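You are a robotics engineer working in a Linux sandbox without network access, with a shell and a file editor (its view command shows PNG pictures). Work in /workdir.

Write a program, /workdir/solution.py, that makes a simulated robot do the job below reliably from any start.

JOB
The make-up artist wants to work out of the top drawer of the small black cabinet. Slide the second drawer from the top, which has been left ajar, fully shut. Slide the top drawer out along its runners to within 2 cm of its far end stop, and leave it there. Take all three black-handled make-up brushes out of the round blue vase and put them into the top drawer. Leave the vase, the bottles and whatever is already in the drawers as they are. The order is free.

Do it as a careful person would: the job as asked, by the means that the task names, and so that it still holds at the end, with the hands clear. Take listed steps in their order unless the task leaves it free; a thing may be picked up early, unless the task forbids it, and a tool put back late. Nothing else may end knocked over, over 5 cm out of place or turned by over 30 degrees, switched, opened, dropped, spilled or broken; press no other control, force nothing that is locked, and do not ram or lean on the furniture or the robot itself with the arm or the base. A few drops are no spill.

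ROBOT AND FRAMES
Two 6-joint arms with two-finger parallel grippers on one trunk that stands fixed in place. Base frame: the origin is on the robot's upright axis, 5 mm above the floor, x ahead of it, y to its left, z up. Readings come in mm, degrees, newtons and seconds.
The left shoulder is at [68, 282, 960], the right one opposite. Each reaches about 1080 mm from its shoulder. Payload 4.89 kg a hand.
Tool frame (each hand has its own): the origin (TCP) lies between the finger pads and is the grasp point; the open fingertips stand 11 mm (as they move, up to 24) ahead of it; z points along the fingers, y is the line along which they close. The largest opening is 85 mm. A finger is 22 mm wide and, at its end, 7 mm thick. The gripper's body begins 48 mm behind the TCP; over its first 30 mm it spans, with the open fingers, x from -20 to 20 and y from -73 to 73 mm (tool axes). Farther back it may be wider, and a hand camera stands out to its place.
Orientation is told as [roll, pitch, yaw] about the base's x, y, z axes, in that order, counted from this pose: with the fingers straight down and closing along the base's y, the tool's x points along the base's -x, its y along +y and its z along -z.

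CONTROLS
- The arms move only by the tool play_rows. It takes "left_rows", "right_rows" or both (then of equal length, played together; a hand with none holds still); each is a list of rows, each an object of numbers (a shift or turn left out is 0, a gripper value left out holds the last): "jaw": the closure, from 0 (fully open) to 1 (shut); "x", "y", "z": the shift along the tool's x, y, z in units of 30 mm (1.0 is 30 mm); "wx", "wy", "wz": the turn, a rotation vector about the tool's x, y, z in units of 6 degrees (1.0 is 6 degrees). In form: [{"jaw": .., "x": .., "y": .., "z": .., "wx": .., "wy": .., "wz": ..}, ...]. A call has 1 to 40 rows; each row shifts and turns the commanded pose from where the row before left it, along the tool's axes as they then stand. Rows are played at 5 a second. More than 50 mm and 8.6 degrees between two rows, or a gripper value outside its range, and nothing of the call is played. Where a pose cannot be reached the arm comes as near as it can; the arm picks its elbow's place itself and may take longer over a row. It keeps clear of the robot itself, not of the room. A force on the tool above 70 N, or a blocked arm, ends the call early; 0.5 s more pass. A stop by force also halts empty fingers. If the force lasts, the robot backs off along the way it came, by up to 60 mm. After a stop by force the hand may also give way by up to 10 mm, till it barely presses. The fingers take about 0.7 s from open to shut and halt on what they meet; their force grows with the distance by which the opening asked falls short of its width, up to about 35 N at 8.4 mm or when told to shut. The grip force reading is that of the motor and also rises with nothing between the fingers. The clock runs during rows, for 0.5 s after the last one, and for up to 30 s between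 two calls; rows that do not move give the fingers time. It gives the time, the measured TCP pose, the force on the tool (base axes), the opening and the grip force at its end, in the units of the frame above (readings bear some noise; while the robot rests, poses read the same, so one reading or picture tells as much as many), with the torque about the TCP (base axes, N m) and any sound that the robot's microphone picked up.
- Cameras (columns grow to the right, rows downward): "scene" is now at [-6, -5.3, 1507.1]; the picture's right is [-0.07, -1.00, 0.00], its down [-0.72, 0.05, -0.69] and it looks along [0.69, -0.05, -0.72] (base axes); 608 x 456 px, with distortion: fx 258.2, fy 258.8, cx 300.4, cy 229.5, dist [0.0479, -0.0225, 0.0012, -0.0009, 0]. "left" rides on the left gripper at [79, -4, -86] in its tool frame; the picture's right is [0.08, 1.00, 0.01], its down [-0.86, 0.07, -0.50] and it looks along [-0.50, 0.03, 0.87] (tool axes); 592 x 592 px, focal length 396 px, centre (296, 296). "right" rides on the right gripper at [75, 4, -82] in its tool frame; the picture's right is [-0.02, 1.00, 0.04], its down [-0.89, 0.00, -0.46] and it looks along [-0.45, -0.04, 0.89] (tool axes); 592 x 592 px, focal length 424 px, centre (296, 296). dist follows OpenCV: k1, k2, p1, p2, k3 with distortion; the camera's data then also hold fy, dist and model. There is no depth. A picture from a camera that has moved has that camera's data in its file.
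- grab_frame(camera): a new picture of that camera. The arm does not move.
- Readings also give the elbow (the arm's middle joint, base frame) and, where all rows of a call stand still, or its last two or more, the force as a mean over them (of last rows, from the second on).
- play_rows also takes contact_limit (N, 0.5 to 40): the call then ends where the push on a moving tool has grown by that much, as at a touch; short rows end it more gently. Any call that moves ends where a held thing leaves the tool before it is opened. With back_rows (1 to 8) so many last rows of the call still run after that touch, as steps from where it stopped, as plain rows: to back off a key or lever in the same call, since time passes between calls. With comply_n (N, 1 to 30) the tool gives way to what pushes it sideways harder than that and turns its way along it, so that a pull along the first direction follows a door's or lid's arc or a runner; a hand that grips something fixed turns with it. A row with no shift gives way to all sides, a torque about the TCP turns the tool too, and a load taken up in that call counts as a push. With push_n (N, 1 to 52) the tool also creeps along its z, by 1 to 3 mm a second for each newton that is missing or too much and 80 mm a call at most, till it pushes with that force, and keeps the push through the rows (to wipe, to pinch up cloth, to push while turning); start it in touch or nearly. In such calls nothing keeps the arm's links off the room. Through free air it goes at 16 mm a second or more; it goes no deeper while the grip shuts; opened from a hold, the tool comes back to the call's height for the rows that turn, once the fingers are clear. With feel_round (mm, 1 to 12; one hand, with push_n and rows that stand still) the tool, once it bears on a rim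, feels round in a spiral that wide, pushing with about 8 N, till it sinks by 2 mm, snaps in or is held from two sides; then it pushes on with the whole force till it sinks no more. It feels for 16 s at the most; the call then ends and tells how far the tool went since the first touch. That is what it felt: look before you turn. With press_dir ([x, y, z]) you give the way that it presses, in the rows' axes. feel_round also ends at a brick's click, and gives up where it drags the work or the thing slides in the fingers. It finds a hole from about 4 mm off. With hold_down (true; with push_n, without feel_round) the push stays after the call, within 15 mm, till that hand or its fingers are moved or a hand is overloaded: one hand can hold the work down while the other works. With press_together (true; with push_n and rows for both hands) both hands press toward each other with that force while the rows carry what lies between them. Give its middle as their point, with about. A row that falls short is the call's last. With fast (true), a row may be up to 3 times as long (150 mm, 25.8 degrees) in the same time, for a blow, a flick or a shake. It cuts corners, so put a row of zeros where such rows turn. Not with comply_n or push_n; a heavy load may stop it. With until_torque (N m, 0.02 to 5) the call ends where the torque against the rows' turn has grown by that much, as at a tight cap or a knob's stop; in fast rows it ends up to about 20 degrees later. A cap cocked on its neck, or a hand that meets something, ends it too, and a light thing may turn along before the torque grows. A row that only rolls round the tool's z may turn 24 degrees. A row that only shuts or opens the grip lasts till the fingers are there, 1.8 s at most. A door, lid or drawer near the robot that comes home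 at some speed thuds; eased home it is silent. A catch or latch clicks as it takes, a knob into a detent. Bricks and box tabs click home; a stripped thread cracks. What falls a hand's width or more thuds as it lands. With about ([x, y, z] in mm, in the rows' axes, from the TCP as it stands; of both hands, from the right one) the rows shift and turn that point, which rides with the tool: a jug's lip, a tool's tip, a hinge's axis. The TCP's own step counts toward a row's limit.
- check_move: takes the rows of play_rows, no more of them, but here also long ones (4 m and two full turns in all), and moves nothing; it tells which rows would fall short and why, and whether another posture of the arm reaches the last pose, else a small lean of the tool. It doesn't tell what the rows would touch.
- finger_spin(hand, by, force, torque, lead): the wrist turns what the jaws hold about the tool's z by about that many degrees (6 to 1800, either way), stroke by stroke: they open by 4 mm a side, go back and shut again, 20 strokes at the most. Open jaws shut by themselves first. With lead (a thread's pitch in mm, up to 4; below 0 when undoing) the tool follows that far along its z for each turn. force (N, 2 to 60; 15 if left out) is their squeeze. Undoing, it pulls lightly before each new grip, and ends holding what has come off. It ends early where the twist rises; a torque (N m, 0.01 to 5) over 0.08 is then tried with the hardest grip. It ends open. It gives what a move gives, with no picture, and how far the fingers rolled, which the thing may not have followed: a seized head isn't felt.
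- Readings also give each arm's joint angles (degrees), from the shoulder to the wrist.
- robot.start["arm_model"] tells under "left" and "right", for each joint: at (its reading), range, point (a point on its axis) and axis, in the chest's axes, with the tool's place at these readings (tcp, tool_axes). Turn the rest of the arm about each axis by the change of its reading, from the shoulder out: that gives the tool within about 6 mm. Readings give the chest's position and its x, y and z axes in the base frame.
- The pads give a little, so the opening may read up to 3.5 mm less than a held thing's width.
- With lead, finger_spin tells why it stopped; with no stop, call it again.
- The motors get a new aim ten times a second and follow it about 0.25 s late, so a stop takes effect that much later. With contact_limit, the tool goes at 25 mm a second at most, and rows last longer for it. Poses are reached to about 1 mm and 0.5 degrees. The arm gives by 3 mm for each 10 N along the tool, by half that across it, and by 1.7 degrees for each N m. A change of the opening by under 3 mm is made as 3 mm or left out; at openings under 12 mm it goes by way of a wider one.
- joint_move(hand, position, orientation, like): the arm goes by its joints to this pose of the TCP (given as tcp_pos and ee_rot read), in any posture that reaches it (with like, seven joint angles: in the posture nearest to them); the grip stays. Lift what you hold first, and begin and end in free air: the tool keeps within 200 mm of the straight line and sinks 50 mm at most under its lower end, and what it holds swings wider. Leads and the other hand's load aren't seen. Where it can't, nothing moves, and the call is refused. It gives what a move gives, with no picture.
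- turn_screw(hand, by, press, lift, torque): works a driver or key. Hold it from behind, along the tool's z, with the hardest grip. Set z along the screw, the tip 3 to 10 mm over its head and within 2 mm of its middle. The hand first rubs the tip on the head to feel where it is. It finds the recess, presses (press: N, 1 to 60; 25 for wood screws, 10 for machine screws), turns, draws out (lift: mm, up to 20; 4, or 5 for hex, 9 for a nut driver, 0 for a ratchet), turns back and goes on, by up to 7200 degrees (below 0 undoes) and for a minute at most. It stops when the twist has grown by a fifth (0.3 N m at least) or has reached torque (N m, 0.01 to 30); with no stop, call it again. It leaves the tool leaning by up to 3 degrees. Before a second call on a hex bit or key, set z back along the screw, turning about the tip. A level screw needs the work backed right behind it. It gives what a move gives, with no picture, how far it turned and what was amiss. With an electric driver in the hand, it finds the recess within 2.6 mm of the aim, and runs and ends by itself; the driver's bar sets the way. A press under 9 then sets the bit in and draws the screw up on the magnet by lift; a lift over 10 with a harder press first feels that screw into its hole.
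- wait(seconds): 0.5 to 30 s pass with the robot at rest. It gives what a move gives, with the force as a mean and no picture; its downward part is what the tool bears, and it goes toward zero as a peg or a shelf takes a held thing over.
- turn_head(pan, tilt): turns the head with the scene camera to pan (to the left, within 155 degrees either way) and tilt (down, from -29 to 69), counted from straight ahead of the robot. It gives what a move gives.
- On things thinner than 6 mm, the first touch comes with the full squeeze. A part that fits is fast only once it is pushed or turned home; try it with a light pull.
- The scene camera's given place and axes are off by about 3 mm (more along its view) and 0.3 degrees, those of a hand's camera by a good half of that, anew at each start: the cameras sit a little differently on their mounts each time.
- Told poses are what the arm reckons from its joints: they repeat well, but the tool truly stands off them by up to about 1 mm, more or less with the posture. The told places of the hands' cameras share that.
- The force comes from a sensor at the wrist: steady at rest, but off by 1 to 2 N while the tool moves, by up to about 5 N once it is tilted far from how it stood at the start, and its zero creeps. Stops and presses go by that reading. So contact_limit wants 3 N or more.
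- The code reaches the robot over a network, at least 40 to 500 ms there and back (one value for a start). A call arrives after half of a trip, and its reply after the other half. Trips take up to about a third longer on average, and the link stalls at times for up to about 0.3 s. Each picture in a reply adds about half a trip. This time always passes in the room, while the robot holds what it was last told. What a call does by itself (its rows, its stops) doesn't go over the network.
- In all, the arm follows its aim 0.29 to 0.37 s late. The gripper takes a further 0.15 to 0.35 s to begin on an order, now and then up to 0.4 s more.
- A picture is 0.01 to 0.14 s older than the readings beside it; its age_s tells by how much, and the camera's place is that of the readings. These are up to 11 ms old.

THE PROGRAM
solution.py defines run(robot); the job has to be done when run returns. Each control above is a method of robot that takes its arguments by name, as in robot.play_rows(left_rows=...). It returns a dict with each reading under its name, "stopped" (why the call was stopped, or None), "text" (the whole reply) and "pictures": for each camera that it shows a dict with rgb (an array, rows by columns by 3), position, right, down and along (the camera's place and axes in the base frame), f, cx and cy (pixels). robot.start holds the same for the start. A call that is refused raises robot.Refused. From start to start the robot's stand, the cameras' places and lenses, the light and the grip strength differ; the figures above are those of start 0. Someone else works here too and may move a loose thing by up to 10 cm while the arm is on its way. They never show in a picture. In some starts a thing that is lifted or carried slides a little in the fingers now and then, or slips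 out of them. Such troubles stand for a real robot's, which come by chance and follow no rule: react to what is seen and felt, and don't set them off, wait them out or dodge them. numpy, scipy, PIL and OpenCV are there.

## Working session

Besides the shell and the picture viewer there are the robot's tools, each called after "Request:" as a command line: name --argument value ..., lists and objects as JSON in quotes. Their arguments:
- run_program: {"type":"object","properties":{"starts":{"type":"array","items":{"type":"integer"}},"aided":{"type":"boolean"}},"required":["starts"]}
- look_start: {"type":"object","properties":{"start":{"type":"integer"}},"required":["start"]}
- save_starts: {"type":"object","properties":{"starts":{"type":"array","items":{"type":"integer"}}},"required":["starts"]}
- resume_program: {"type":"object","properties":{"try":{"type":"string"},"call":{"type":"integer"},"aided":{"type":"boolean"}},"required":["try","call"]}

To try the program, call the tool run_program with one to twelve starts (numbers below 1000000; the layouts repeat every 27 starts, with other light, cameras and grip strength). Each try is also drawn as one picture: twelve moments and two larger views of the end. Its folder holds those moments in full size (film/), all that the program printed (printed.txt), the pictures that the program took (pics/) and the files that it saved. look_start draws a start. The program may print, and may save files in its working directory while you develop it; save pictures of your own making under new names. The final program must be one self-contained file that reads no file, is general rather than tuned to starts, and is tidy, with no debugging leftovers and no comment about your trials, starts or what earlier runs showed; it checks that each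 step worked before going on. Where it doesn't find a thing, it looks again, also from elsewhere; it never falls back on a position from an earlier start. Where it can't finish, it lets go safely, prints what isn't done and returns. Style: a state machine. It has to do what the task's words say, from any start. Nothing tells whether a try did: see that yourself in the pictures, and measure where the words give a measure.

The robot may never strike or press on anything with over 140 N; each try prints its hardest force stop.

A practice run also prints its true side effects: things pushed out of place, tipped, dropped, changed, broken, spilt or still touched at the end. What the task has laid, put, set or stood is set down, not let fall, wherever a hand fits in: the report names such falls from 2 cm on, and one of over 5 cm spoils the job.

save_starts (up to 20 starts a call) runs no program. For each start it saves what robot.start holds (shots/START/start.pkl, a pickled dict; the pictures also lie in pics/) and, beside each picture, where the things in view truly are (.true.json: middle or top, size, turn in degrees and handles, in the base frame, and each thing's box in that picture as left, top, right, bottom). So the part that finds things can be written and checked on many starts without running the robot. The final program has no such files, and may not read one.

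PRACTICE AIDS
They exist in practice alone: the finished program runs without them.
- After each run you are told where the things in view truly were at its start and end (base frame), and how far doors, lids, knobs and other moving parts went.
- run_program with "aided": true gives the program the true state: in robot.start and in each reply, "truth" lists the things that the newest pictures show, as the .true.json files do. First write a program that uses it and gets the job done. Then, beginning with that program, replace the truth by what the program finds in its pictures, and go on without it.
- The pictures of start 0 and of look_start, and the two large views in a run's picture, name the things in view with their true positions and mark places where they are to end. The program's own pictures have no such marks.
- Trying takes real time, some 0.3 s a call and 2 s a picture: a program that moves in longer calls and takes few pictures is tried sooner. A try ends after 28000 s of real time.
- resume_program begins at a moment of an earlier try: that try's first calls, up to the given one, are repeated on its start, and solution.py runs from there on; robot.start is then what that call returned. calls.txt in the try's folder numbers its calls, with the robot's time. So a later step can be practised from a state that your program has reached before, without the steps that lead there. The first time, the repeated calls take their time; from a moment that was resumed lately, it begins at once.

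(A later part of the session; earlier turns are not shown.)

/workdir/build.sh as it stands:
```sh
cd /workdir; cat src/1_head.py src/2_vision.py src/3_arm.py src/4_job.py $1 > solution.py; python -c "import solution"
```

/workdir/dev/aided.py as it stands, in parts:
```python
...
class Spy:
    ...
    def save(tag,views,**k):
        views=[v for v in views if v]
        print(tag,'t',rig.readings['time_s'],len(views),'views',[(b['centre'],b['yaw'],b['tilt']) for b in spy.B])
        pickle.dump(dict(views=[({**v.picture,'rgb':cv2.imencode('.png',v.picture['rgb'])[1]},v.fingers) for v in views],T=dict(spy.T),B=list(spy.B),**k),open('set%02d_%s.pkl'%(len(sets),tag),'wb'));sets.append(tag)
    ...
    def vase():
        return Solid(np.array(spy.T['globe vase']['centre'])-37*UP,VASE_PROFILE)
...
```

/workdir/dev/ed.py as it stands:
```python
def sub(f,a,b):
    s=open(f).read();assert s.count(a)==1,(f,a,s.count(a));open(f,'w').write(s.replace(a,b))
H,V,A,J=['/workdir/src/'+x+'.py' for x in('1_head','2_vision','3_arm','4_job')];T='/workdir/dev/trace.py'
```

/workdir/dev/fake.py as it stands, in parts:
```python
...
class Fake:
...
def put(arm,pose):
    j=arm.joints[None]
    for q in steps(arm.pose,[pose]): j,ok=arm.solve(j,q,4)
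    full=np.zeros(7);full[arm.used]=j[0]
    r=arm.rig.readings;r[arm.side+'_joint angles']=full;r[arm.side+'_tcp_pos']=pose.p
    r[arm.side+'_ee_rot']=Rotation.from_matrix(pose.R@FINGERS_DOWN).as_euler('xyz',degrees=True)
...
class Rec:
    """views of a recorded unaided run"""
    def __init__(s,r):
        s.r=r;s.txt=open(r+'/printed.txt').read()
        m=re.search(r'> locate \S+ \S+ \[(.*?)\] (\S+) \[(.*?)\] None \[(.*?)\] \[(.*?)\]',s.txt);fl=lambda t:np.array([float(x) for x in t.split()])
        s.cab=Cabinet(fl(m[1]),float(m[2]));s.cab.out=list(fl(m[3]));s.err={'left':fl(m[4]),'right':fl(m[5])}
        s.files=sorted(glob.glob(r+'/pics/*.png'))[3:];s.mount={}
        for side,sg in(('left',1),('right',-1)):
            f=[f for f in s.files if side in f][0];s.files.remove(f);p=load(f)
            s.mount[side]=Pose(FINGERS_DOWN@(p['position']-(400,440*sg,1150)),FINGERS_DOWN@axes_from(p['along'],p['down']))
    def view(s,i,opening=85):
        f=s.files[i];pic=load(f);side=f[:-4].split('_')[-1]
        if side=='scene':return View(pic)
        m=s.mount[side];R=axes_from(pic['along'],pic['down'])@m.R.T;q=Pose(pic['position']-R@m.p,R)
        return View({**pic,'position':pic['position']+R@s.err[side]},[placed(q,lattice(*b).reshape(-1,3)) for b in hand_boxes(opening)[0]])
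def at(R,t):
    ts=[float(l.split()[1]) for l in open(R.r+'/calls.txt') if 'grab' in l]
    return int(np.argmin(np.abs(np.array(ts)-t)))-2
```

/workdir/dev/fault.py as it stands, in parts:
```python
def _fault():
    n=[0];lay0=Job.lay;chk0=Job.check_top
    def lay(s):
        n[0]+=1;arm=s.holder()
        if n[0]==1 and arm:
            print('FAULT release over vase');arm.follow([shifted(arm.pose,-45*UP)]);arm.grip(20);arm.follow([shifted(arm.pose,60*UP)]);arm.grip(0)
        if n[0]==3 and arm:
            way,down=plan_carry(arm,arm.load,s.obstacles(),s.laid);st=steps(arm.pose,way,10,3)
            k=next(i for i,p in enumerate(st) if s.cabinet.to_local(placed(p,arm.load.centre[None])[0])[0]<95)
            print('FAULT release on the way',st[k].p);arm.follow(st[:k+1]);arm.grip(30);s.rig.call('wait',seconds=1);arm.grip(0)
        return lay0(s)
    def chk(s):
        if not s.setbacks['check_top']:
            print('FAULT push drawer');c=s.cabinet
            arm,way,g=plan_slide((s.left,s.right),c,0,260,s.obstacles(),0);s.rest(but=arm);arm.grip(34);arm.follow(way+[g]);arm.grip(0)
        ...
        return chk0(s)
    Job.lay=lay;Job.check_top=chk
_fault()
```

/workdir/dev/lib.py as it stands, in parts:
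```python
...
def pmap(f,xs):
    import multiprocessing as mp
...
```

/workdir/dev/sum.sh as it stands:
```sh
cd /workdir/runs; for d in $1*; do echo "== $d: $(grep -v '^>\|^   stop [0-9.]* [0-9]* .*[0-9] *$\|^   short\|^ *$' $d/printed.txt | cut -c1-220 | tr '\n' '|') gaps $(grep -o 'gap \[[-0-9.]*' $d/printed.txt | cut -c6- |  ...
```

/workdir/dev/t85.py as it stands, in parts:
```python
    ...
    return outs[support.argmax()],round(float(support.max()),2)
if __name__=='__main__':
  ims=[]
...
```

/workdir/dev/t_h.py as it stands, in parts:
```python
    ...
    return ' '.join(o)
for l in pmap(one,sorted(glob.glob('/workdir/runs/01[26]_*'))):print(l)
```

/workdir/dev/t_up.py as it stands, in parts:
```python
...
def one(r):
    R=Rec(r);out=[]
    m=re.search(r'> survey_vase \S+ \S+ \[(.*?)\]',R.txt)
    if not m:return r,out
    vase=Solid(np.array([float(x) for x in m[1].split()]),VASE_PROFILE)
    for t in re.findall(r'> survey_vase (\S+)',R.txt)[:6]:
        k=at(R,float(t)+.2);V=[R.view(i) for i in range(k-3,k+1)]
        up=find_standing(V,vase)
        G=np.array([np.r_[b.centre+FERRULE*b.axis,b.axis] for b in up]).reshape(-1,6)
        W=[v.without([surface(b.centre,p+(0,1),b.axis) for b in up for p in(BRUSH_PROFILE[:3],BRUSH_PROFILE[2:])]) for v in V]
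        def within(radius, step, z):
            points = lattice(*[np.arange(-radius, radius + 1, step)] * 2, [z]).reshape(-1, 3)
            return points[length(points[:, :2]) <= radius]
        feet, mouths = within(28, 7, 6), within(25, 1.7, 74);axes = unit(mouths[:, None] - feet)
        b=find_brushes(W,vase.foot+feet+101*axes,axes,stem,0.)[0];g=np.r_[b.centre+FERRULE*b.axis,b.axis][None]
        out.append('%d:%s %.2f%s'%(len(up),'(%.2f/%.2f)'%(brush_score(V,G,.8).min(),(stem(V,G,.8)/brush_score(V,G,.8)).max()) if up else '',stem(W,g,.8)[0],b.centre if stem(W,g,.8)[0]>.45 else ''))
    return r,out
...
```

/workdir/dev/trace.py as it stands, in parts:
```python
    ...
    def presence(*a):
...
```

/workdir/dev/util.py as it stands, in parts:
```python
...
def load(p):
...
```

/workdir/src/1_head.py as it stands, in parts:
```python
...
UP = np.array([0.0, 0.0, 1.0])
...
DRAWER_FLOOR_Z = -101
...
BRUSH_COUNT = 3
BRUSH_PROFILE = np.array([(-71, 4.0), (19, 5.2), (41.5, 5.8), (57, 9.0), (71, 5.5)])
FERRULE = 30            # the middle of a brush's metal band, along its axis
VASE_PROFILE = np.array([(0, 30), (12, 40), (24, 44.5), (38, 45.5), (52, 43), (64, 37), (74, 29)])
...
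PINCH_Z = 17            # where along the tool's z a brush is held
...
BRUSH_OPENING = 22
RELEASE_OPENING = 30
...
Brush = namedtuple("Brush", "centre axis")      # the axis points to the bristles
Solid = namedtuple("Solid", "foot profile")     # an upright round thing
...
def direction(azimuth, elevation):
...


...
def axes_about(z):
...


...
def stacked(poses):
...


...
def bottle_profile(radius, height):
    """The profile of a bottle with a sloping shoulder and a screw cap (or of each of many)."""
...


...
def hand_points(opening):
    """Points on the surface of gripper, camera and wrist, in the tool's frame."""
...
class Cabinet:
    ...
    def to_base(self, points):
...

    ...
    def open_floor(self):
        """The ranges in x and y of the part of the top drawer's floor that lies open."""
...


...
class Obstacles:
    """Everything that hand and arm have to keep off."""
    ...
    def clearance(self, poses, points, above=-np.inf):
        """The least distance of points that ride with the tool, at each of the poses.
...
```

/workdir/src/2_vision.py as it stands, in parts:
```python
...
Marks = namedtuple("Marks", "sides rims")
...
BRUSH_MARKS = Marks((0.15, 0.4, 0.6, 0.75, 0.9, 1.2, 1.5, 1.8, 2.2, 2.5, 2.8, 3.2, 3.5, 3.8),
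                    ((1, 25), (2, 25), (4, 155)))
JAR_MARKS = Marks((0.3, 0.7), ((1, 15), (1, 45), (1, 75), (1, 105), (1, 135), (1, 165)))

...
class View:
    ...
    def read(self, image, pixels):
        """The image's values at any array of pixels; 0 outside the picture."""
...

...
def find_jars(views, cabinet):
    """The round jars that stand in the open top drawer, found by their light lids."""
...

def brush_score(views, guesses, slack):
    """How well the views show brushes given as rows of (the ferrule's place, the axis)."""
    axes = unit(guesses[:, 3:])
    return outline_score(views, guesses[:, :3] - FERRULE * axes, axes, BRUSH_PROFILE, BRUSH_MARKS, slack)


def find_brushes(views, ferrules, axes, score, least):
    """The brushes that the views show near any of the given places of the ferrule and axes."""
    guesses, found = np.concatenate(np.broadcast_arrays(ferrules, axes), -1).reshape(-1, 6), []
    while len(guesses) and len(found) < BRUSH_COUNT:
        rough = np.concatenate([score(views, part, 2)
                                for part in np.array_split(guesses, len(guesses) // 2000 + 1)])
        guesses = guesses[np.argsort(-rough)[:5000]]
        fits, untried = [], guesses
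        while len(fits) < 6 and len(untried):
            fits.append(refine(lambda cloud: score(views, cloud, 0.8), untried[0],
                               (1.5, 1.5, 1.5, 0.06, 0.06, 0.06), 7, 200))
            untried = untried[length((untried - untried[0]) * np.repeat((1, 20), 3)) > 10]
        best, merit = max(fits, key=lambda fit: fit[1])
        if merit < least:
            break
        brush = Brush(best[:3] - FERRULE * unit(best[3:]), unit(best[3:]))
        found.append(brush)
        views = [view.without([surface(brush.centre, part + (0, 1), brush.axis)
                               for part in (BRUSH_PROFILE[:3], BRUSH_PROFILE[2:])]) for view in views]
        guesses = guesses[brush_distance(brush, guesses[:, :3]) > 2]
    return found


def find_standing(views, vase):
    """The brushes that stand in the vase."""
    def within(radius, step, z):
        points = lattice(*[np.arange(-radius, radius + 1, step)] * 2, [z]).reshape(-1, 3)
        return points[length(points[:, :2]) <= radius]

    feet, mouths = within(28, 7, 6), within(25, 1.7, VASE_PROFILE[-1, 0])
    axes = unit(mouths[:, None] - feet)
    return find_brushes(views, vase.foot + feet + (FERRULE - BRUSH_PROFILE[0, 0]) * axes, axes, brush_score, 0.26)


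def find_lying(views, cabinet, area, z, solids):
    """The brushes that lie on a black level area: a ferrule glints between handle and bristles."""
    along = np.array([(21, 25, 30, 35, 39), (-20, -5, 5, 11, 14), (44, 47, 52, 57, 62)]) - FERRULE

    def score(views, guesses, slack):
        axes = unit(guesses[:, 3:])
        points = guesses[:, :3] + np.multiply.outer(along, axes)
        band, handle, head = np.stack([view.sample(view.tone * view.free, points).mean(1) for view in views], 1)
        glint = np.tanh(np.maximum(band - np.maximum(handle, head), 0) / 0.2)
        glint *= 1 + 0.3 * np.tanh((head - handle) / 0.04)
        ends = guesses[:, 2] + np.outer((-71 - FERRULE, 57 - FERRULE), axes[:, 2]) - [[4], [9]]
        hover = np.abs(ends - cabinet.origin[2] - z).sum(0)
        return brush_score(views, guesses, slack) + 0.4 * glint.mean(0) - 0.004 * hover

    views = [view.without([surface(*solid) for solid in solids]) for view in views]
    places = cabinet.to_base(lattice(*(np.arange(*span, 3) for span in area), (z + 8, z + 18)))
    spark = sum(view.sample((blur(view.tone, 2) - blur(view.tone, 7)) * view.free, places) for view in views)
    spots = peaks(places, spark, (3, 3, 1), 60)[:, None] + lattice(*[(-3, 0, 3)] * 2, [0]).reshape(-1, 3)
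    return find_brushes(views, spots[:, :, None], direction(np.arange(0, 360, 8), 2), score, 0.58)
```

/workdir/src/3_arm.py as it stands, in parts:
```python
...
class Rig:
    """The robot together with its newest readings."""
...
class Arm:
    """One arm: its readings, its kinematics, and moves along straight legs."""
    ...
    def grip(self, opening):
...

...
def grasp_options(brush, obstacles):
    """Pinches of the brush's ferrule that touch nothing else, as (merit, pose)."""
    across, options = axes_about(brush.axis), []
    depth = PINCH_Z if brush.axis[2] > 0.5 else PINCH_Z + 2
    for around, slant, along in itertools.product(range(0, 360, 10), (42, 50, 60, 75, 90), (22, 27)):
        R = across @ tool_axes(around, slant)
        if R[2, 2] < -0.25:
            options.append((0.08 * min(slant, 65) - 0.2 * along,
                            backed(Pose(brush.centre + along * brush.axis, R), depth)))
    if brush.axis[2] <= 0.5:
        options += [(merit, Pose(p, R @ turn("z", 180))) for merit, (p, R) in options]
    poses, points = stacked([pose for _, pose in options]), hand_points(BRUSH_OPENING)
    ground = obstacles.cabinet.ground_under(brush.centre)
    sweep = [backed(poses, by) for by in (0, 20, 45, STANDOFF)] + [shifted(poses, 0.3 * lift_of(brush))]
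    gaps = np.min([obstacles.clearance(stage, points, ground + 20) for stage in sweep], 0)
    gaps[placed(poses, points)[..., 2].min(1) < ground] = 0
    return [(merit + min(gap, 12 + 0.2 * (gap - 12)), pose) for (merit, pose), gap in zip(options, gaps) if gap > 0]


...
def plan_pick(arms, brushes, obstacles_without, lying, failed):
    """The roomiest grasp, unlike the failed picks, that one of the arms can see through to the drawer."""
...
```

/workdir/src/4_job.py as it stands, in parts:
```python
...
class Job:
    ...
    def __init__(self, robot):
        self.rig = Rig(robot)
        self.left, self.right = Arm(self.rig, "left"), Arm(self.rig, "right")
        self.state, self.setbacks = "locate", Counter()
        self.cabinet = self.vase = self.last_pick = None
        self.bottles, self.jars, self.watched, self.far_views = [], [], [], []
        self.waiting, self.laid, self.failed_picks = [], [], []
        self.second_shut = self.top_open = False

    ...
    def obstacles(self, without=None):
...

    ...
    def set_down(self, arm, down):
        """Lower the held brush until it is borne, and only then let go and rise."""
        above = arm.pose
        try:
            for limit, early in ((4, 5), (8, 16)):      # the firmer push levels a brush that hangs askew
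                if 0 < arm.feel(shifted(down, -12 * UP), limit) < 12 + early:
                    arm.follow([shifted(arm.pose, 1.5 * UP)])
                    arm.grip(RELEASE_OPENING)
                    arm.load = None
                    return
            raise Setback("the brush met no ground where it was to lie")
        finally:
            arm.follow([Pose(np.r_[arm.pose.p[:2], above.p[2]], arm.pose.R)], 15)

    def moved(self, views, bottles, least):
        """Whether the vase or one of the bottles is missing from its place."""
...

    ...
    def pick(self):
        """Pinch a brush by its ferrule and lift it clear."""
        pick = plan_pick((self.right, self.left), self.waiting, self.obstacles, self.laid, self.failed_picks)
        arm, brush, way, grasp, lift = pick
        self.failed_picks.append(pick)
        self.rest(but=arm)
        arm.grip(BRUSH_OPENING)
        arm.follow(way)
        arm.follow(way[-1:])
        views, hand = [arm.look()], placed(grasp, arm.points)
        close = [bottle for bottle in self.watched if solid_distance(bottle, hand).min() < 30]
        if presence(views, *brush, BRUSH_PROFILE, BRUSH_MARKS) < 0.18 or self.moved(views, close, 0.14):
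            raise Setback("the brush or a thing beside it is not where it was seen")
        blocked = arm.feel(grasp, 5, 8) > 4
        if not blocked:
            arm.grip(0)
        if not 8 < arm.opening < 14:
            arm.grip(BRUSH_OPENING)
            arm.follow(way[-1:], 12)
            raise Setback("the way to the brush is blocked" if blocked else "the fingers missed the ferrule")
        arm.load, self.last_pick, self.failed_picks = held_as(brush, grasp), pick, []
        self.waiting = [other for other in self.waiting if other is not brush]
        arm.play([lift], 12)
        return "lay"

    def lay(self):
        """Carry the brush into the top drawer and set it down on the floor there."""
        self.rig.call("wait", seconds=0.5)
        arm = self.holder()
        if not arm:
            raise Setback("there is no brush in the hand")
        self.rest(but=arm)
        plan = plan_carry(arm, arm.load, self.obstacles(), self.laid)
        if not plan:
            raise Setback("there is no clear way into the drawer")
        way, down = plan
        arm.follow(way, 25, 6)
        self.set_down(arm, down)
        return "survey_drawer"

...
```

```bash
cd /workdir/dev && python - <<'EOF'
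from ed import *
sub(H,"FERRULE = 30 ","STEM_PROFILE = np.array([(0, 5.0), (71, 4.0)])      # what shows of a brush that stands on its bristles\nFERRULE = 30 ")
sub(V,"JAR_MARKS =","STEM_MARKS = Marks((0.25, 0.4, 0.55, 0.7, 0.82, 0.94), ((1, 25), (1, 155)))\nJAR_MARKS =")
sub(V,'''def brush_score(views, guesses, slack):''','''def brush_score(views, guesses, slack, profile=BRUSH_PROFILE, marks=BRUSH_MARKS):''')
sub(V,'''axes, axes, BRUSH_PROFILE, BRUSH_MARKS, slack)''','''axes, axes, profile, marks, slack)''')
sub(V,'''    """The brushes that stand in the vase."""
''','''    """The brushes that stand in the vase, either way up; their axes point upward."""
    def score(views, guesses, slack):
        return np.maximum(brush_score(views, guesses, slack),
                          0.66 * brush_score(views, guesses, slack, STEM_PROFILE, STEM_MARKS))

''')
sub(V,"* axes, axes, brush_score, 0.26)","* axes, axes, score, 0.26)")
sub(J,'''        if presence(views, *brush, BRUSH_PROFILE, BRUSH_MARKS) < 0.18 or self.moved(views, close, 0.14):
''','''        shapes = (BRUSH_PROFILE, BRUSH_MARKS), (STEM_PROFILE, STEM_MARKS)
        if all(presence(views, *brush, *shape) < 0.18 for shape in shapes) or self.moved(views, close, 0.14):
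''')
sub(J,"if not 8 < arm.opening < 14:","if not 6 < arm.opening < 14:")
sub(J,"the fingers missed the ferrule","the fingers missed the brush")
sub(J,"Pinch a brush by its ferrule and lift it clear.","Pinch a brush and lift it clear.")
sub(A,'''    """Pinches of the brush's ferrule that touch nothing else, as (merit, pose)."""
    across, options = axes_about(brush.axis), []
    depth = PINCH_Z if brush.axis[2] > 0.5 else PINCH_Z + 2
    for around, slant, along in itertools.product(range(0, 360, 10), (42, 50, 60, 75, 90), (22, 27)):
''','''    """Pinches of the brush that spare its bristles and touch nothing else, as (merit, pose)."""
    across, standing, options = axes_about(brush.axis), brush.axis[2] > 0.5, []
    depth, places = (PINCH_Z, (22, 27)) if standing else (PINCH_Z + 2, (-45, -20, 5, 27))
    for around, slant, along in itertools.product(range(0, 360, 10), (42, 50, 60, 75, 90), places):
''')
sub(A,"0.2 * along,","0.2 * abs(along),")
sub(A,"    if brush.axis[2] <= 0.5:\n","    if not standing:\n")
sub(A,".min(1) < ground] = 0",".min(1) < ground - 2] = 0")
EOF
cd ..; sh build.sh "dev/trace.py dev/fault.py"; grep -h '> search' runs/019_start9[02]/printed.txt | cut -c1-150; nproc
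```

```text
> search 522.9 cpu1
> search 577.6 cpu1 [784.1  76.5 878.1]
> search 619.7 cpu1
> search 676.0 cpu1
> search 405.2 cpu1 [786.3 -69.2 874.8]
> search 437.0 cpu1 [785.8 -69.5 875.6]
> search 465.5 cpu1 [785.5 -69.2 875.7]
> search 495.0 cpu1 [785.6 -69.5 876. ]
> search 528.9 cpu1 [786.1 -69.4 875.5]
> search 560.5 cpu1 [786.  -69.3 875.6]
> search 589.5 cpu1 [786.  -69.6 875.6]
> search 618.1 cpu1 [785.7 -69.5 875.9]
> search 648.4 cpu1 [786.4 -69.3 874.9]
2
```

Request:
run_program --starts '[90,92,94,110,111,113]' --aided true

```text
start 90: the program ran to its end; ended at 651 s after 422 calls; force stops 0; side effects: makeup brush was dropped, not set down; make-up brush was let fall 16 cm into its place; picture: runs/020_start90/film.png
truly, at the start (base frame, mm): black cabinet second drawer middle [720.0, 127.0, 531.0], slid to 98.1 (shut 0.0, open 300.0); black cabinet top drawer middle [818.0, 134.0, 721.0], slid to 0.0 (shut 0.0, open 300.0); make-up brush middle [747.0, -23.0, 946.0], turned -179.0 degrees; make-up brush middle [774.0, 5.0, 946.0], turned 76.0 degrees; make-up brush middle [784.0, -32.0, 946.0], turned -44.0 degrees; mousse bottle middle [698.0, -36.0, 937.0], turned -36.0 degrees; globe vase middle [769.0, -16.0, 907.0], turned 16.0 degrees; volume lotion bottle middle [855.0, -24.0, 986.0], turned -6.0 degrees; scalp tonic bottle middle [786.0, 119.0, 945.0], turned -51.0 degrees; smoothing lotion bottle middle [788.0, 222.0, 978.0], turned 44.0 degrees; texture lotion bottle middle [860.0, 108.0, 991.0], turned 26.0 degrees; tea tree lotion bottle middle [919.0, 20.0, 940.0], turned 9.0 degrees
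truly, at the end (base frame, mm): black cabinet second drawer middle [818.0, 134.0, 531.0], slid to 0.0 (shut 0.0, open 300.0); black cabinet top drawer middle [519.0, 111.0, 721.0], slid to 300.0 (shut 0.0, open 300.0); make-up brush middle [498.0, 150.0, 675.0], turned -161.0 degrees; inside of the black cabinet top drawer top [587.0, 116.0, 668.0], turned 4.0 degrees; make-up brush middle [781.0, 42.0, 877.0], turned 65.0 degrees; make-up brush middle [782.0, -12.0, 935.0], turned -39.0 degrees
truly, parts that move: black cabinet second drawer slides from 0 (shut) to 300 (open) mm: 98.1 at the start, 0 to 98.9 on the way, 0 at the end; black cabinet top drawer slides from 0 (shut) to 300 (open) mm: 0 at the start, 0 to 300 on the way, 300 at the end; black cabinet third drawer slides from 0 (shut) to 300 (open) mm: 0 at the start, 0 to 0 on the way, 0 at the end

start 92: the program ran to its end; ended at 613 s after 502 calls; force stops 0; side effects: makeup brush was dropped, not set down; make-up brush was let fall 15 cm into its place; picture: runs/020_start92/film.png
truly, at the start (base frame, mm): black cabinet second drawer middle [692.0, 24.0, 529.0], slid to 132.6 (shut 0.0, open 300.0); black cabinet top drawer middle [825.0, 14.0, 718.0], slid to 0.0 (shut 0.0, open 300.0); make-up brush middle [733.0, -131.0, 944.0], turned 165.0 degrees; make-up brush middle [770.0, -121.0, 944.0], turned 45.0 degrees; make-up brush middle [760.0, -158.0, 944.0], turned -75.0 degrees; mousse bottle middle [683.0, -94.0, 929.0], turned -75.0 degrees; globe vase middle [754.0, -137.0, 905.0], turned -15.0 degrees; smoothing lotion bottle middle [823.0, 147.0, 976.0], turned 64.0 degrees; scalp tonic bottle middle [749.0, 18.0, 944.0], turned -53.0 degrees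; volume lotion bottle middle [838.0, -147.0, 986.0], turned -14.0 degrees; texture lotion bottle middle [828.0, -47.0, 979.0], turned 0.0 degrees; tea tree lotion bottle middle [908.0, -123.0, 938.0], turned 12.0 degrees
truly, at the end (base frame, mm): black cabinet second drawer middle [825.0, 14.0, 529.0], slid to 0.0 (shut 0.0, open 300.0); black cabinet top drawer middle [525.0, 36.0, 718.0], slid to 300.0 (shut 0.0, open 300.0); make-up brush middle [502.0, 36.0, 673.0], turned -168.0 degrees; inside of the black cabinet top drawer top [593.0, 31.0, 665.0], turned -4.0 degrees; make-up brush middle [765.0, -41.0, 875.0], turned -40.0 degrees
truly, parts that move: black cabinet second drawer slides from 0 (shut) to 300 (open) mm: 132.6 at the start, -0 to 133.7 on the way, 0 at the end; black cabinet top drawer slides from 0 (shut) to 300 (open) mm: 0 at the start, 0 to 300 on the way, 300 at the end; black cabinet third drawer slides from 0 (shut) to 300 (open) mm: 0 at the start, 0 to 0 on the way, 0 at the end

start 94: the program ran to its end; ended at 986 s after 701 calls; force stops 0; side effects: none; picture: runs/020_start94/film.png
truly, at the start (base frame, mm): black cabinet second drawer middle [728.0, 126.0, 522.0], slid to 142.1 (shut 0.0, open 300.0); black cabinet top drawer middle [870.0, 120.0, 711.0], slid to 0.0 (shut 0.0, open 300.0); make-up brush middle [779.0, -26.0, 937.0], turned 177.0 degrees; make-up brush middle [813.0, -9.0, 937.0], turned 57.0 degrees; make-up brush middle [811.0, -47.0, 937.0], turned -63.0 degrees; smoothing lotion bottle middle [776.0, 267.0, 965.0], turned 69.0 degrees; mousse bottle middle [729.0, -34.0, 926.0], turned -43.0 degrees; scalp tonic bottle middle [844.0, 114.0, 941.0], turned -45.0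 degrees; globe vase middle [801.0, -27.0, 898.0], turned -3.0 degrees
truly, at the end (base frame, mm): black cabinet second drawer middle [869.0, 120.0, 522.0], slid to 0.0 (shut 0.0, open 300.0); black cabinet top drawer middle [570.0, 133.0, 711.0], slid to 300.0 (shut 0.0, open 300.0); inside of the black cabinet top drawer top [637.0, 130.0, 658.0], turned -3.0 degrees; make-up brush middle [853.0, 59.0, 868.0], turned -143.0 degrees
truly, parts that move: black cabinet second drawer slides from 0 (shut) to 300 (open) mm: 142.1 at the start, 0 to 142.7 on the way, 0 at the end; black cabinet top drawer slides from 0 (shut) to 300 (open) mm: 0 at the start, 0 to 300 on the way, 300 at the end; black cabinet third drawer slides from 0 (shut) to 300 (open) mm: 0 at the start, 0 to 0 on the way, 0 at the end

start 110: the program ran to its end; ended at 628 s after 445 calls; force stops 0; side effects: makeup brush was dropped, not set down; make-up brush was let fall 16 cm into its place; picture: runs/020_start110/film.png
truly, at the start (base frame, mm): black cabinet second drawer middle [742.0, 6.0, 535.0], slid to 127.3 (shut 0.0, open 300.0); black cabinet top drawer middle [869.0, -7.0, 725.0], slid to 0.0 (shut 0.0, open 300.0); make-up brush middle [769.0, -140.0, 950.0], turned 167.0 degrees; make-up brush middle [806.0, -129.0, 950.0], turned 47.0 degrees; make-up brush middle [797.0, -166.0, 950.0], turned -73.0 degrees; mousse bottle middle [719.0, -152.0, 932.0], turned -46.0 degrees; smoothing lotion bottle middle [857.0, 97.0, 971.0], turned 144.0 degrees; scalp tonic bottle middle [786.0, -39.0, 950.0], turned -75.0 degrees; globe vase middle [791.0, -145.0, 911.0], turned -13.0 degrees; volume lotion bottle middle [876.0, -169.0, 994.0],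 turned -16.0 degrees; gloss serum bottle middle [907.0, -16.0, 987.0], turned 64.0 degrees
truly, at the end (base frame, mm): black cabinet second drawer middle [869.0, -7.0, 535.0], slid to 0.0 (shut 0.0, open 300.0); black cabinet top drawer middle [570.0, 25.0, 725.0], slid to 300.0 (shut 0.0, open 300.0); make-up brush middle [484.0, -61.0, 679.0], turned 143.0 degrees; inside of the black cabinet top drawer top [638.0, 18.0, 672.0], turned -6.0 degrees; make-up brush middle [789.0, -78.0, 881.0], turned 138.0 degrees
truly, parts that move: black cabinet second drawer slides from 0 (shut) to 300 (open) mm: 127.3 at the start, -0 to 127.5 on the way, 0 at the end; black cabinet top drawer slides from 0 (shut) to 300 (open) mm: 0 at the start, 0 to 300 on the way, 300 at the end; black cabinet third drawer slides from 0 (shut) to 300 (open) mm: 0 at the start, 0 to 0 on the way, 0 at the end

start 111: the program ran to its end; ended at 721 s after 481 calls; force stops 0; side effects: makeup brush was dropped, not set down; make-up brush was let fall 19 cm into its place; picture: runs/020_start111/film.png
truly, at the start (base frame, mm): black cabinet second drawer middle [760.0, 150.0, 524.0], slid to 138.9 (shut 0.0, open 300.0); black cabinet top drawer middle [899.0, 155.0, 713.0], slid to 0.0 (shut 0.0, open 300.0); make-up brush middle [820.0, 1.0, 939.0], turned 179.0 degrees; make-up brush middle [853.0, 19.0, 939.0], turned 59.0 degrees; make-up brush middle [852.0, -19.0, 939.0], turned -61.0 degrees; smoothing lotion bottle middle [844.0, 292.0, 971.0], turned 143.0 degrees; mousse bottle middle [781.0, 45.0, 927.0], turned -58.0 degrees; scalp tonic bottle middle [827.0, 116.0, 938.0], turned 4.0 degrees
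truly, at the end (base frame, mm): black cabinet second drawer middle [899.0, 155.0, 524.0], slid to 0.0 (shut 0.0, open 300.0); black cabinet top drawer middle [599.0, 144.0, 713.0], slid to 299.8 (shut 0.0, open 300.0); make-up brush middle [857.0, 59.0, 870.0], turned -57.0 degrees; inside of the black cabinet top drawer top [667.0, 147.0, 661.0], turned 2.0 degrees; make-up brush middle [615.0, 69.0, 681.0], turned 125.0 degrees
truly, parts that move: black cabinet second drawer slides from 0 (shut) to 300 (open) mm: 138.9 at the start, 0 to 140.1 on the way, 0 at the end; black cabinet top drawer slides from 0 (shut) to 300 (open) mm: 0 at the start, 0 to 300 on the way, 299.8 at the end; black cabinet third drawer slides from 0 (shut) to 300 (open) mm: 0 at the start, 0 to 0 on the way, 0 at the end

start 113: the program ran to its end; ended at 723 s after 451 calls; force stops 0; side effects: none; picture: runs/020_start113/film.png
truly, at the start (base frame, mm): black cabinet second drawer middle [689.0, 139.0, 537.0], slid to 128.1 (shut 0.0, open 300.0); black cabinet top drawer middle [817.0, 143.0, 726.0], slid to 0.0 (shut 0.0, open 300.0); make-up brush middle [737.0, -6.0, 951.0], turned -170.0 degrees; make-up brush middle [766.0, 19.0, 951.0], turned 64.0 degrees; make-up brush middle [776.0, -16.0, 951.0], turned -35.0 degrees; smoothing lotion bottle middle [721.0, 190.0, 982.0], turned 152.0 degrees; mousse bottle middle [693.0, -37.0, 936.0], turned -66.0 degrees; scalp tonic bottle middle [743.0, 119.0, 952.0], turned -60.0 degrees; globe vase middle [759.0, -2.0, 913.0], turned 10.0 degrees; texture lotion bottle middle [848.0, 116.0, 995.0], turned 12.0 degrees; volume lotion bottle middle [846.0, -6.0, 994.0], turned 6.0 degrees; hair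 rinse bottle middle [986.0, 254.0, 1001.0], turned 19.0 degrees
truly, at the end (base frame, mm): black cabinet second drawer middle [817.0, 143.0, 537.0], slid to 0.0 (shut 0.0, open 300.0); black cabinet top drawer middle [517.0, 133.0, 726.0], slid to 300.0 (shut 0.0, open 300.0); make-up brush middle [760.0, 53.0, 680.0], turned 167.0 degrees; inside of the black cabinet top drawer top [584.0, 136.0, 673.0], turned 2.0 degrees; make-up brush middle [498.0, 159.0, 680.0], turned 28.0 degrees; make-up brush middle [515.0, 77.0, 680.0], turned 45.0 degrees; smoothing lotion bottle middle [721.0, 190.0, 982.0], turned 152.0 degrees
truly, parts that move: black cabinet second drawer slides from 0 (shut) to 300 (open) mm: 128.1 at the start, -0 to 128.4 on the way, 0 at the end; black cabinet top drawer slides from 0 (shut) to 300 (open) mm: 0 at the start, 0 to 300 on the way, 300 at the end; black cabinet third drawer slides from 0 (shut) to 300 (open) mm: 0 at the start, 0 to 0 on the way, 0 at the end
```

```bash
cd /workdir && sh dev/sum.sh 020 | sed 's/a brush has slipped out of the [a-z]* hand|lay: there is no brush in the hand/slip/g; s/pick: there is no room for the fingers at any brush/noroom/g; s/search: a brush is neither[^|]*/notfound/g'
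```

```text
== 020_start110: FAULT release over vase|slip|FAULT release on the way [ 746.4  -89.4 1081.2]|slip|notfound|notfound|notfound|FAULT push drawer|check_top: the top drawer is not seen at its stop|Not done: 1 of the brushes not seen in the top drawer| gaps 15.1 9. 14.2 0.7  short 13.1 13.1  limits 20 20 4 4 20 
== 020_start111: FAULT release over vase|slip|FAULT release on the way [ 799.2    1.1 1103.4]|   SOUND 342.3 thud|slip|notfound|notfound|noroom|notfound|FAULT push drawer|check_top: the top drawer is not seen at its stop|Not done: 2 of the brushes not seen in the top drawer| gaps 12.1 12.5 12.9 12.6 12.6  short 15.5 25.5 25.4  limits 20 20 4 4 8 20 
== 020_start113: FAULT release over vase|slip|FAULT release on the way [ 727.3   -7.1 1112.7]|   SOUND 367.9 thud, thud|slip|notfound|notfound|notfound|FAULT push drawer|check_top: the top drawer is not seen at its stop|Not done: 1 of the brushes not seen in the top drawer| gaps 14.2 13.4 10.3 15.1  short 19.0 13.2 26.0 13.0  limits 20 20 4 8 4 8 20 
== 020_start90: FAULT release over vase|slip|FAULT release on the way [ 722.1   14.8 1077.8]|slip|noroom|noroom|noroom|noroom|noroom|noroom|noroom|noroom|noroom|FAULT push drawer|check_top: the top drawer is not seen at its stop|Not done: 2 of the brushes not seen in the top drawer| gaps 13.8 7.4 10.1 11.8 11.8 11.8 11.8 11.8 11.8 11.8 11.8 11.8  short 11.7  limits 20 20 4 20 
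== 020_start92: FAULT release over vase|slip|FAULT release on the way [ 714.3 -105.  1077.2]|slip|noroom|noroom|noroom|noroom|noroom|noroom|noroom|noroom|noroom|FAULT push drawer|check_top: the top drawer is not seen at its stop|Not done: 1 of the brushes not seen in the top drawer| gaps 13.7 13.4 13.8 13.8 13.8 13.8 13.8 13.8 13.8 13.8 0.2 0.2 0.2  short 13.7 11.2  limits 20 20 4 4 20 
== 020_start94: FAULT release over vase|slip|FAULT release on the way [ 752.5    9.5 1108.9]|   SOUND 356.3 thud|slip|pick: the brush or a thing beside it is not where it was seen|noroom|noroom|noroom|noroom|noroom|noroom|noroom|notfound|notfound|noroom|FAULT push drawer|check_top: the top drawer is not seen at its stop|Not done: 1 of the brushes not seen in the top drawer| gaps 13.8 6.2 13.9 13.9 0.5 0.5 0.5 0.5 0.5 0.5 0.5 0.5 0.5  short 19.3 11.7 11.9  limits 20 20 4 8 4 20 
```

```bash
cd /workdir; sed 's/ *$//' runs/020_start111/printed.txt | cut -c1-170 | sed -n 9,40p; cd dev; cat > t94.py <<'EOF'
from fake import *
R=Rec('/workdir/runs/020_start111')
ts=re.findall(r'> survey_drawer (\S+)',R.txt)
rows=[]
for t in ts[3:5]:
    k=at(R,float(t)+.2);V=[R.view(i) for i in range(k-2,k+1)]
    rows.append(np.hstack([v.rgb[20:420,90:500]**.5 for v in V]))
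Image.fromarray((np.vstack(rows)*255).astype('u1')).save('m.png')
EOF
python t94.py
```

```text
> pick 185.6 cpu4 pres b0.41 v0.58 right [853.2 -19.6 936.1] head 60 tilt 64 gap [12.1] 10.8
FAULT release over vase
a brush has slipped out of the right hand
> lay 192.6 cpu0
lay: there is no brush in the hand
> survey_drawer 206.7 cpu1 [664.9 146.4 662.6] laid
> survey_vase 226.0 cpu2 pres v0.47 0.59 0.52 0.32 [855.9  17.9 937.7] [851.3 -18.  937.6] [821.5  -1.8 938.1]
> pick 253.1 cpu3 pres b0.32 v0.66 nan right [851.3 -18.  937.6] head 96 tilt 74 gap [12.5] 10.8
   stop 270.6 4 [589.1, 66.7, 690.7] [-0.3, -0.6, 0.8] 10.8
   short 15.5
> lay 275.9 cpu1
> survey_drawer 293.3 cpu2 [664.9 146.1 662.6] laid [615.2  67.9 669.5]
> survey_vase 311.9 cpu2 pres v0.53 0.59 0.52 0.30 [856.1  18.  937.3] [821.3  -2.2 937.6]
> pick 337.1 cpu2 pres b0.21 v0.66 right [821.3  -2.2 937.6] head 99 tilt 75 gap [12.9] 11.2
FAULT release on the way [ 799.2    1.1 1103.4]
   SOUND 342.3 thud
a brush has slipped out of the right hand
> lay 346.9 cpu0
lay: there is no brush in the hand
> survey_drawer 363.4 cpu1 [665.5 147.2 662.6] laid
> survey_vase 382.4 cpu2 pres v0.52 0.54 0.47 0.41 [857.7  16.6 937.2]
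> pick 403.3 cpu1 pres b0.39 v0.59 nan right [857.7  16.6 937.2] head 71 tilt 67 gap [12.6] 10.8
   stop 419.1 4 [587.1, 67.6, 700.8] [-0.5, -0.6, 2.2] 10.8
   short 25.5
   stop 420.4 8 [587.4, 68.2, 700.7] [-1.5, -0.6, 1.5] 10.8
   short 25.4
> lay 425.5 cpu1
> survey_drawer 443.6 cpu2 [668.2 146.1 662.6] laid [618.3  66.6 678. ]
> survey_vase 464.2 cpu1 pres v0.57 0.55 0.47 0.41
> search 483.1 cpu1
search: a brush is neither in the vase, nor in the drawer, nor on the top
> survey_drawer 496.8 cpu1 [665.7 147.  662.6] laid [615.3  68.8 680.7]
```

View /workdir/dev/m.png

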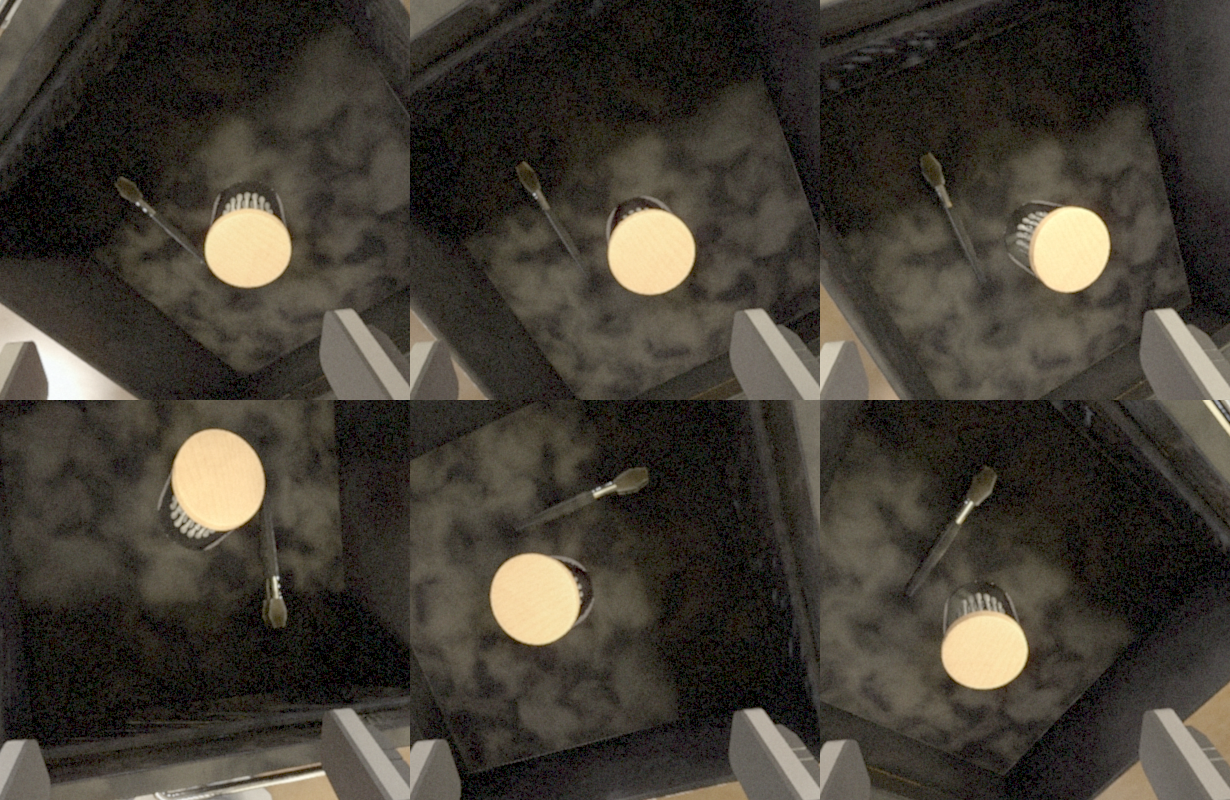

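```bash
cd /workdir/dev && cat > t_ly.py <<'EOF'
from fake import *
import lib,inspect
src=open('/workdir/src/2_vision.py').read()
src=src.replace("        if merit < least:\n            break\n        brush =","        MER.append(merit)\n        brush =").replace("len(found) < BRUSH_COUNT","len(found) < NB[0]")
for a,b in eval(os.environ.get('REP','[]')): assert a in src,a;src=src.replace(a,b)
lib.MER=MER=[];lib.NB=NB=[3];exec(src,lib.__dict__)
import fake;fake.View=lib.View
def one(r):
    R=Rec(r);out=[];c=R.cab;c.out=[299,0,0];n=0
    for l in R.txt.split('\n'):
        if l.startswith('> lay'):n+=1
        if l.startswith('> survey_drawer') and n in(1,3):
            k=at(R,float(l.split()[2])+.2);V=[R.view(i) for i in range(k-2,k+1)]
            MER.clear();NB[0]=n+1;lib.find_lying(V,c,c.open_floor(),DRAWER_FLOOR_Z,lib.find_jars(V,c))
            out.append((min(MER[:n]),MER[n]))
    return r,out
rs=sorted(glob.glob('/workdir/runs/01[26]_*'))+os.environ.get('MORE','').split()
res=pmap(one,rs);A=np.array([x for r,o in res for x in o])
R=Rec('/workdir/runs/020_start111');c=R.cab;c.out=[299,0,0]
for t in(293.5,363.6):
    k=at(R,t);V=[R.view(i) for i in range(k-2,k+1)];MER.clear();NB[0]=2;lib.find_lying(V,c,c.open_floor(),DRAWER_FLOOR_Z,lib.find_jars(V,c));print('111',np.round(MER,2).tolist())
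if os.environ.get('ALL'):
  for r,o in res:print(r[-11:],' '.join('%.2f/%.2f'%x for x in o))
print('true',np.sort(A[:,0])[:6].round(2).tolist(),'false',np.sort(A[:,1])[-6:].round(2).tolist(),'means',A.mean(0).round(2).tolist())
EOF
time ALL=1 python t_ly.py
```

```text
111 [0.61, 0.46]
111 [0.62, 0.47]
012_start54 
012_start55 0.89/0.34 0.81/0.50
012_start56 0.79/0.52 0.66/0.48
012_start57 0.98/0.31 0.80/0.40
012_start60 0.86/0.45 0.80/0.44
012_start61 0.92/0.32 0.66/0.39
012_start62 0.76/0.44 0.68/0.53
012_start63 0.96/0.41 0.81/0.39
012_start64 0.83/0.47 0.78/0.47
012_start65 0.86/0.44 0.81/0.47
012_start66 0.92/0.33 0.89/0.35
012_start67 0.78/0.44 0.58/0.35 0.68/0.47
016_start54 0.88/0.49 0.79/0.48
016_start60 0.88/0.48 0.76/0.43
016_start65 0.84/0.41 0.75/0.48
016_start66 0.80/0.41 0.80/0.43
016_start81 0.72/0.52 0.72/0.54
016_start82 0.89/0.32 0.74/0.38
016_start83 0.87/0.33 0.65/0.48
016_start84 0.87/0.32 0.68/0.40
016_start85 
016_start86 0.90/0.32 0.75/0.30
016_start88 0.95/0.33 0.77/0.43
016_start89 0.70/0.46 0.69/0.45
true [0.58, 0.65, 0.66, 0.66, 0.68, 0.68] false [0.49, 0.5, 0.52, 0.52, 0.53, 0.54] means [0.8, 0.42]
real	0m33.876s
user	0m57.673s
sys	0m1.659s
```

```bash
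cd /workdir/dev && for rep in "[('0.4 * glint.mean(0)','0.7 * glint.mean(0)')]" "[('0.4 * glint.mean(0)','0.3 * (glint.mean(0)+glint.min(0))')]" "[('0.4 * glint.mean(0)','0.35 * (glint.mean(0)+glint.min(0))'),('0) / 0.2)','0) / 0.15)')]" "[('0.4 * glint.mean(0)','0.6 * glint.mean(0)'),('0.004 * hover','0.008 * hover')]"; do echo "$rep"; REP="$rep" python t_ly.py; done
```

```text
[('0.4 * glint.mean(0)','0.7 * glint.mean(0)')]
111 [0.89, 0.82]
111 [0.82, 0.81]
true [0.82, 0.9, 0.9, 0.95, 0.95, 0.98] false [0.8, 0.81, 0.84, 0.85, 0.87, 0.91] means [1.11, 0.67]
[('0.4 * glint.mean(0)','0.3 * (glint.mean(0)+glint.min(0))')]
111 [0.74, 0.69]
111 [0.76, 0.7]
true [0.71, 0.77, 0.79, 0.81, 0.83, 0.85] false [0.69, 0.7, 0.73, 0.74, 0.75, 0.78] means [0.98, 0.58]
[('0.4 * glint.mean(0)','0.35 * (glint.mean(0)+glint.min(0))'),('0) / 0.2)','0) / 0.15)')]
111 [0.94, 0.87]
111 [0.96, 0.88]
true [0.9, 0.93, 0.98, 0.99, 1.01, 1.01] false [0.87, 0.91, 0.92, 0.93, 0.93, 0.96] means [1.14, 0.76]
[('0.4 * glint.mean(0)','0.6 * glint.mean(0)'),('0.004 * hover','0.008 * hover')]
111 [0.79, 0.71]
111 [0.72, 0.73]
true [0.72, 0.79, 0.8, 0.83, 0.84, 0.86] false [0.7, 0.7, 0.7, 0.74, 0.74, 0.75] means [1.0, 0.58]
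```

```bash
cd /workdir/dev && for rep in "[('0.4 * glint.mean(0)','(0.4 if slack>1 else 0.25) * glint.mean(0)')]" "[('0.4 * glint.mean(0)','0.25 * glint.mean(0)')]" "[('brush_score(views, guesses, slack) + 0.4 * glint.mean(0)','(brush_score(views, guesses, slack)+0.1) *(0.7+ glint.mean(0))')]" "[('brush_score(views, guesses, slack) + 0.4 * glint.mean(0)','(brush_score(views, guesses, slack)) *(1+ glint.mean(0))')]"; do echo "$rep"; REP="$rep" python t_ly.py; done
```

```text
[('0.4 * glint.mean(0)','(0.4 if slack>1 else 0.25) * glint.mean(0)')]
111 [0.53, 0.3]
111 [0.55, 0.29]
true [0.49, 0.55, 0.56, 0.56, 0.57, 0.57] false [0.35, 0.37, 0.38, 0.38, 0.38, 0.39] means [0.65, 0.3]
[('0.4 * glint.mean(0)','0.25 * glint.mean(0)')]
111 [0.53, 0.3]
111 [0.55, 0.29]
true [0.49, 0.56, 0.56, 0.57, 0.57, 0.57] false [0.35, 0.35, 0.37, 0.38, 0.38, 0.39] means [0.65, 0.3]
[('brush_score(views, guesses, slack) + 0.4 * glint.mean(0)','(brush_score(views, guesses, slack)+0.1) *(0.7+ glint.mean(0))')]
111 [0.62, 0.31]
111 [0.63, 0.29]
true [0.57, 0.66, 0.68, 0.68, 0.69, 0.7] false [0.38, 0.39, 0.4, 0.4, 0.4, 0.42] means [0.85, 0.31]
[('brush_score(views, guesses, slack) + 0.4 * glint.mean(0)','(brush_score(views, guesses, slack)) *(1+ glint.mean(0))')]
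111 [0.61, 0.26]
111 [0.64, 0.21]
true [0.55, 0.59, 0.61, 0.61, 0.64, 0.66] false [0.34, 0.37, 0.37, 0.37, 0.41, 0.42] means [0.81, 0.27]
```

```bash
cd /workdir/dev && python - <<'EOF'
from ed import *
sub(V,"brush_score(views, guesses, slack) + 0.4 * glint.mean(0)","(0.1 + brush_score(views, guesses, slack)) * (0.7 + glint.mean(0))")
sub(V,"score, 0.58)","score, 0.48)")
sub(J,"self.waiting, self.laid, self.failed_picks = [], [], []","self.waiting, self.released, self.laid, self.failed_picks = [], [], [], []")
sub(J,"""        pick = plan_pick((self.right, self.left), self.waiting, self.obstacles, self.laid, self.failed_picks)
""","""        pick = plan_pick((self.right, self.left), self.waiting, self.obstacles, self.laid + self.released,
                         self.failed_picks)
""")
sub(J,"self.obstacles(), self.laid)\n","self.obstacles(), self.laid + self.released)\n")
sub(J,"""                    arm.grip(RELEASE_OPENING)
""","""                    arm.grip(RELEASE_OPENING)
                    self.released.append(Brush(down.p + down.R @ arm.load.centre, down.R @ arm.load.axis))
""")
EOF
cat > t_plan.py <<'EOF'
from fake import *
def layouts():
    seen={}
    for r in sorted(glob.glob('/workdir/runs/01[269]_*')):
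        n=int(r.split('start')[-1])%27;R=Rec(r)
        ls=[l for l in R.txt.split('\n') if re.match(r'> survey_(top|vase) \S+ \S+ \[[^\]]*\] \[ ?\d+ +-?\d+ +\d+( +\d)?\]',l)]
        if not ls:continue
        v=[np.array([float(x) for x in t.split()]) for t in re.findall(r'\[(.*?)\]',ls[-1].split('pres')[0])]
        c=R.cab;c.out=[300,0,0]
        seen[n]=(c,Solid(v[0],VASE_PROFILE),[Solid(np.r_[b[:2],c.top_z],bottle_profile(np.interp(b[2],(150,240),(20,25)),b[2])) for b in v[1:] if b[2]>100])
    return seen
LAY=layouts()
def arms():
    rig=Rig(Fake(60));L,R=Arm(rig,'left'),Arm(rig,'right');put(L,L.rest);put(R,R.rest);return R,L
def attempt(c,vase,bot,W):
    jar=Solid(c.to_base((-42,0,DRAWER_FLOOR_Z)),np.array([(0,38),(105,38)]))
    ob=lambda w=None:Obstacles(c,bot+[jar,vase],[b for b in W if b is not w])
    try:
        p=plan_pick(arms(),W,ob,[],[])
        return p,'%s%.0f'%(p.arm.side[0],ob(p.brush).clearance(stacked([p.grasp]),hand_points(BRUSH_OPENING))[0])
    except Setback as e: return None,'NOROOM' if 'room' in str(e) else 'NOARM'
def lean(n):
    c,vase,bot=LAY[n];o=[]
    for az in range(0,360,45):
        ax=direction(az+c.yaw,56);b=Brush(vase.foot+direction(az+c.yaw,0)*14+63*UP,ax)
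        o.append(attempt(c,vase,bot,[b])[1])
    return n,o
if __name__=='__main__':
    for x in pmap(lean,sorted(LAY)):print(*x)
EOF
time python t_plan.py
```

```text
0 ['r2', 'r0', 'r2', 'r2', 'l0', 'NOARM', 'r2', 'r2']
1 ['r0', 'r1', 'r1', 'r1', 'NOROOM', 'l1', 'r1', 'r1']
2 ['r2', 'r0', 'r2', 'r2', 'NOARM', 'r3', 'r2', 'r1']
3 ['r0', 'r0', 'r0', 'NOARM', 'NOARM', 'NOARM', 'r1', 'r1']
5 ['r2', 'r1', 'r2', 'r3', 'l1', 'r2', 'r2', 'r1']
6 ['r1', 'r1', 'r2', 'r2', 'l1', 'NOARM', 'r2', 'r1']
7 ['r0', 'r1', 'r2', 'r2', 'NOROOM', 'r2', 'r1', 'r1']
8 ['r2', 'r1', 'r2', 'r1', 'NOROOM', 'NOROOM', 'r2', 'r1']
9 ['r1', 'r1', 'r2', 'r2', 'l1', 'r2', 'r2', 'r1']
10 ['r0', 'r1', 'r0', 'r3', 'r0', 'r2', 'r2', 'r1']
11 ['r1', 'r1', 'r0', 'r3', 'r0', 'r3', 'r2', 'r1']
12 ['r2', 'r1', 'r3', 'r2', 'NOROOM', 'r1', 'r1', 'r2']
13 ['r1', 'r0', 'r2', 'r0', 'l0', 'NOARM', 'r2', 'r2']
real	1m25.311s
user	2m33.623s
sys	0m0.411s
```

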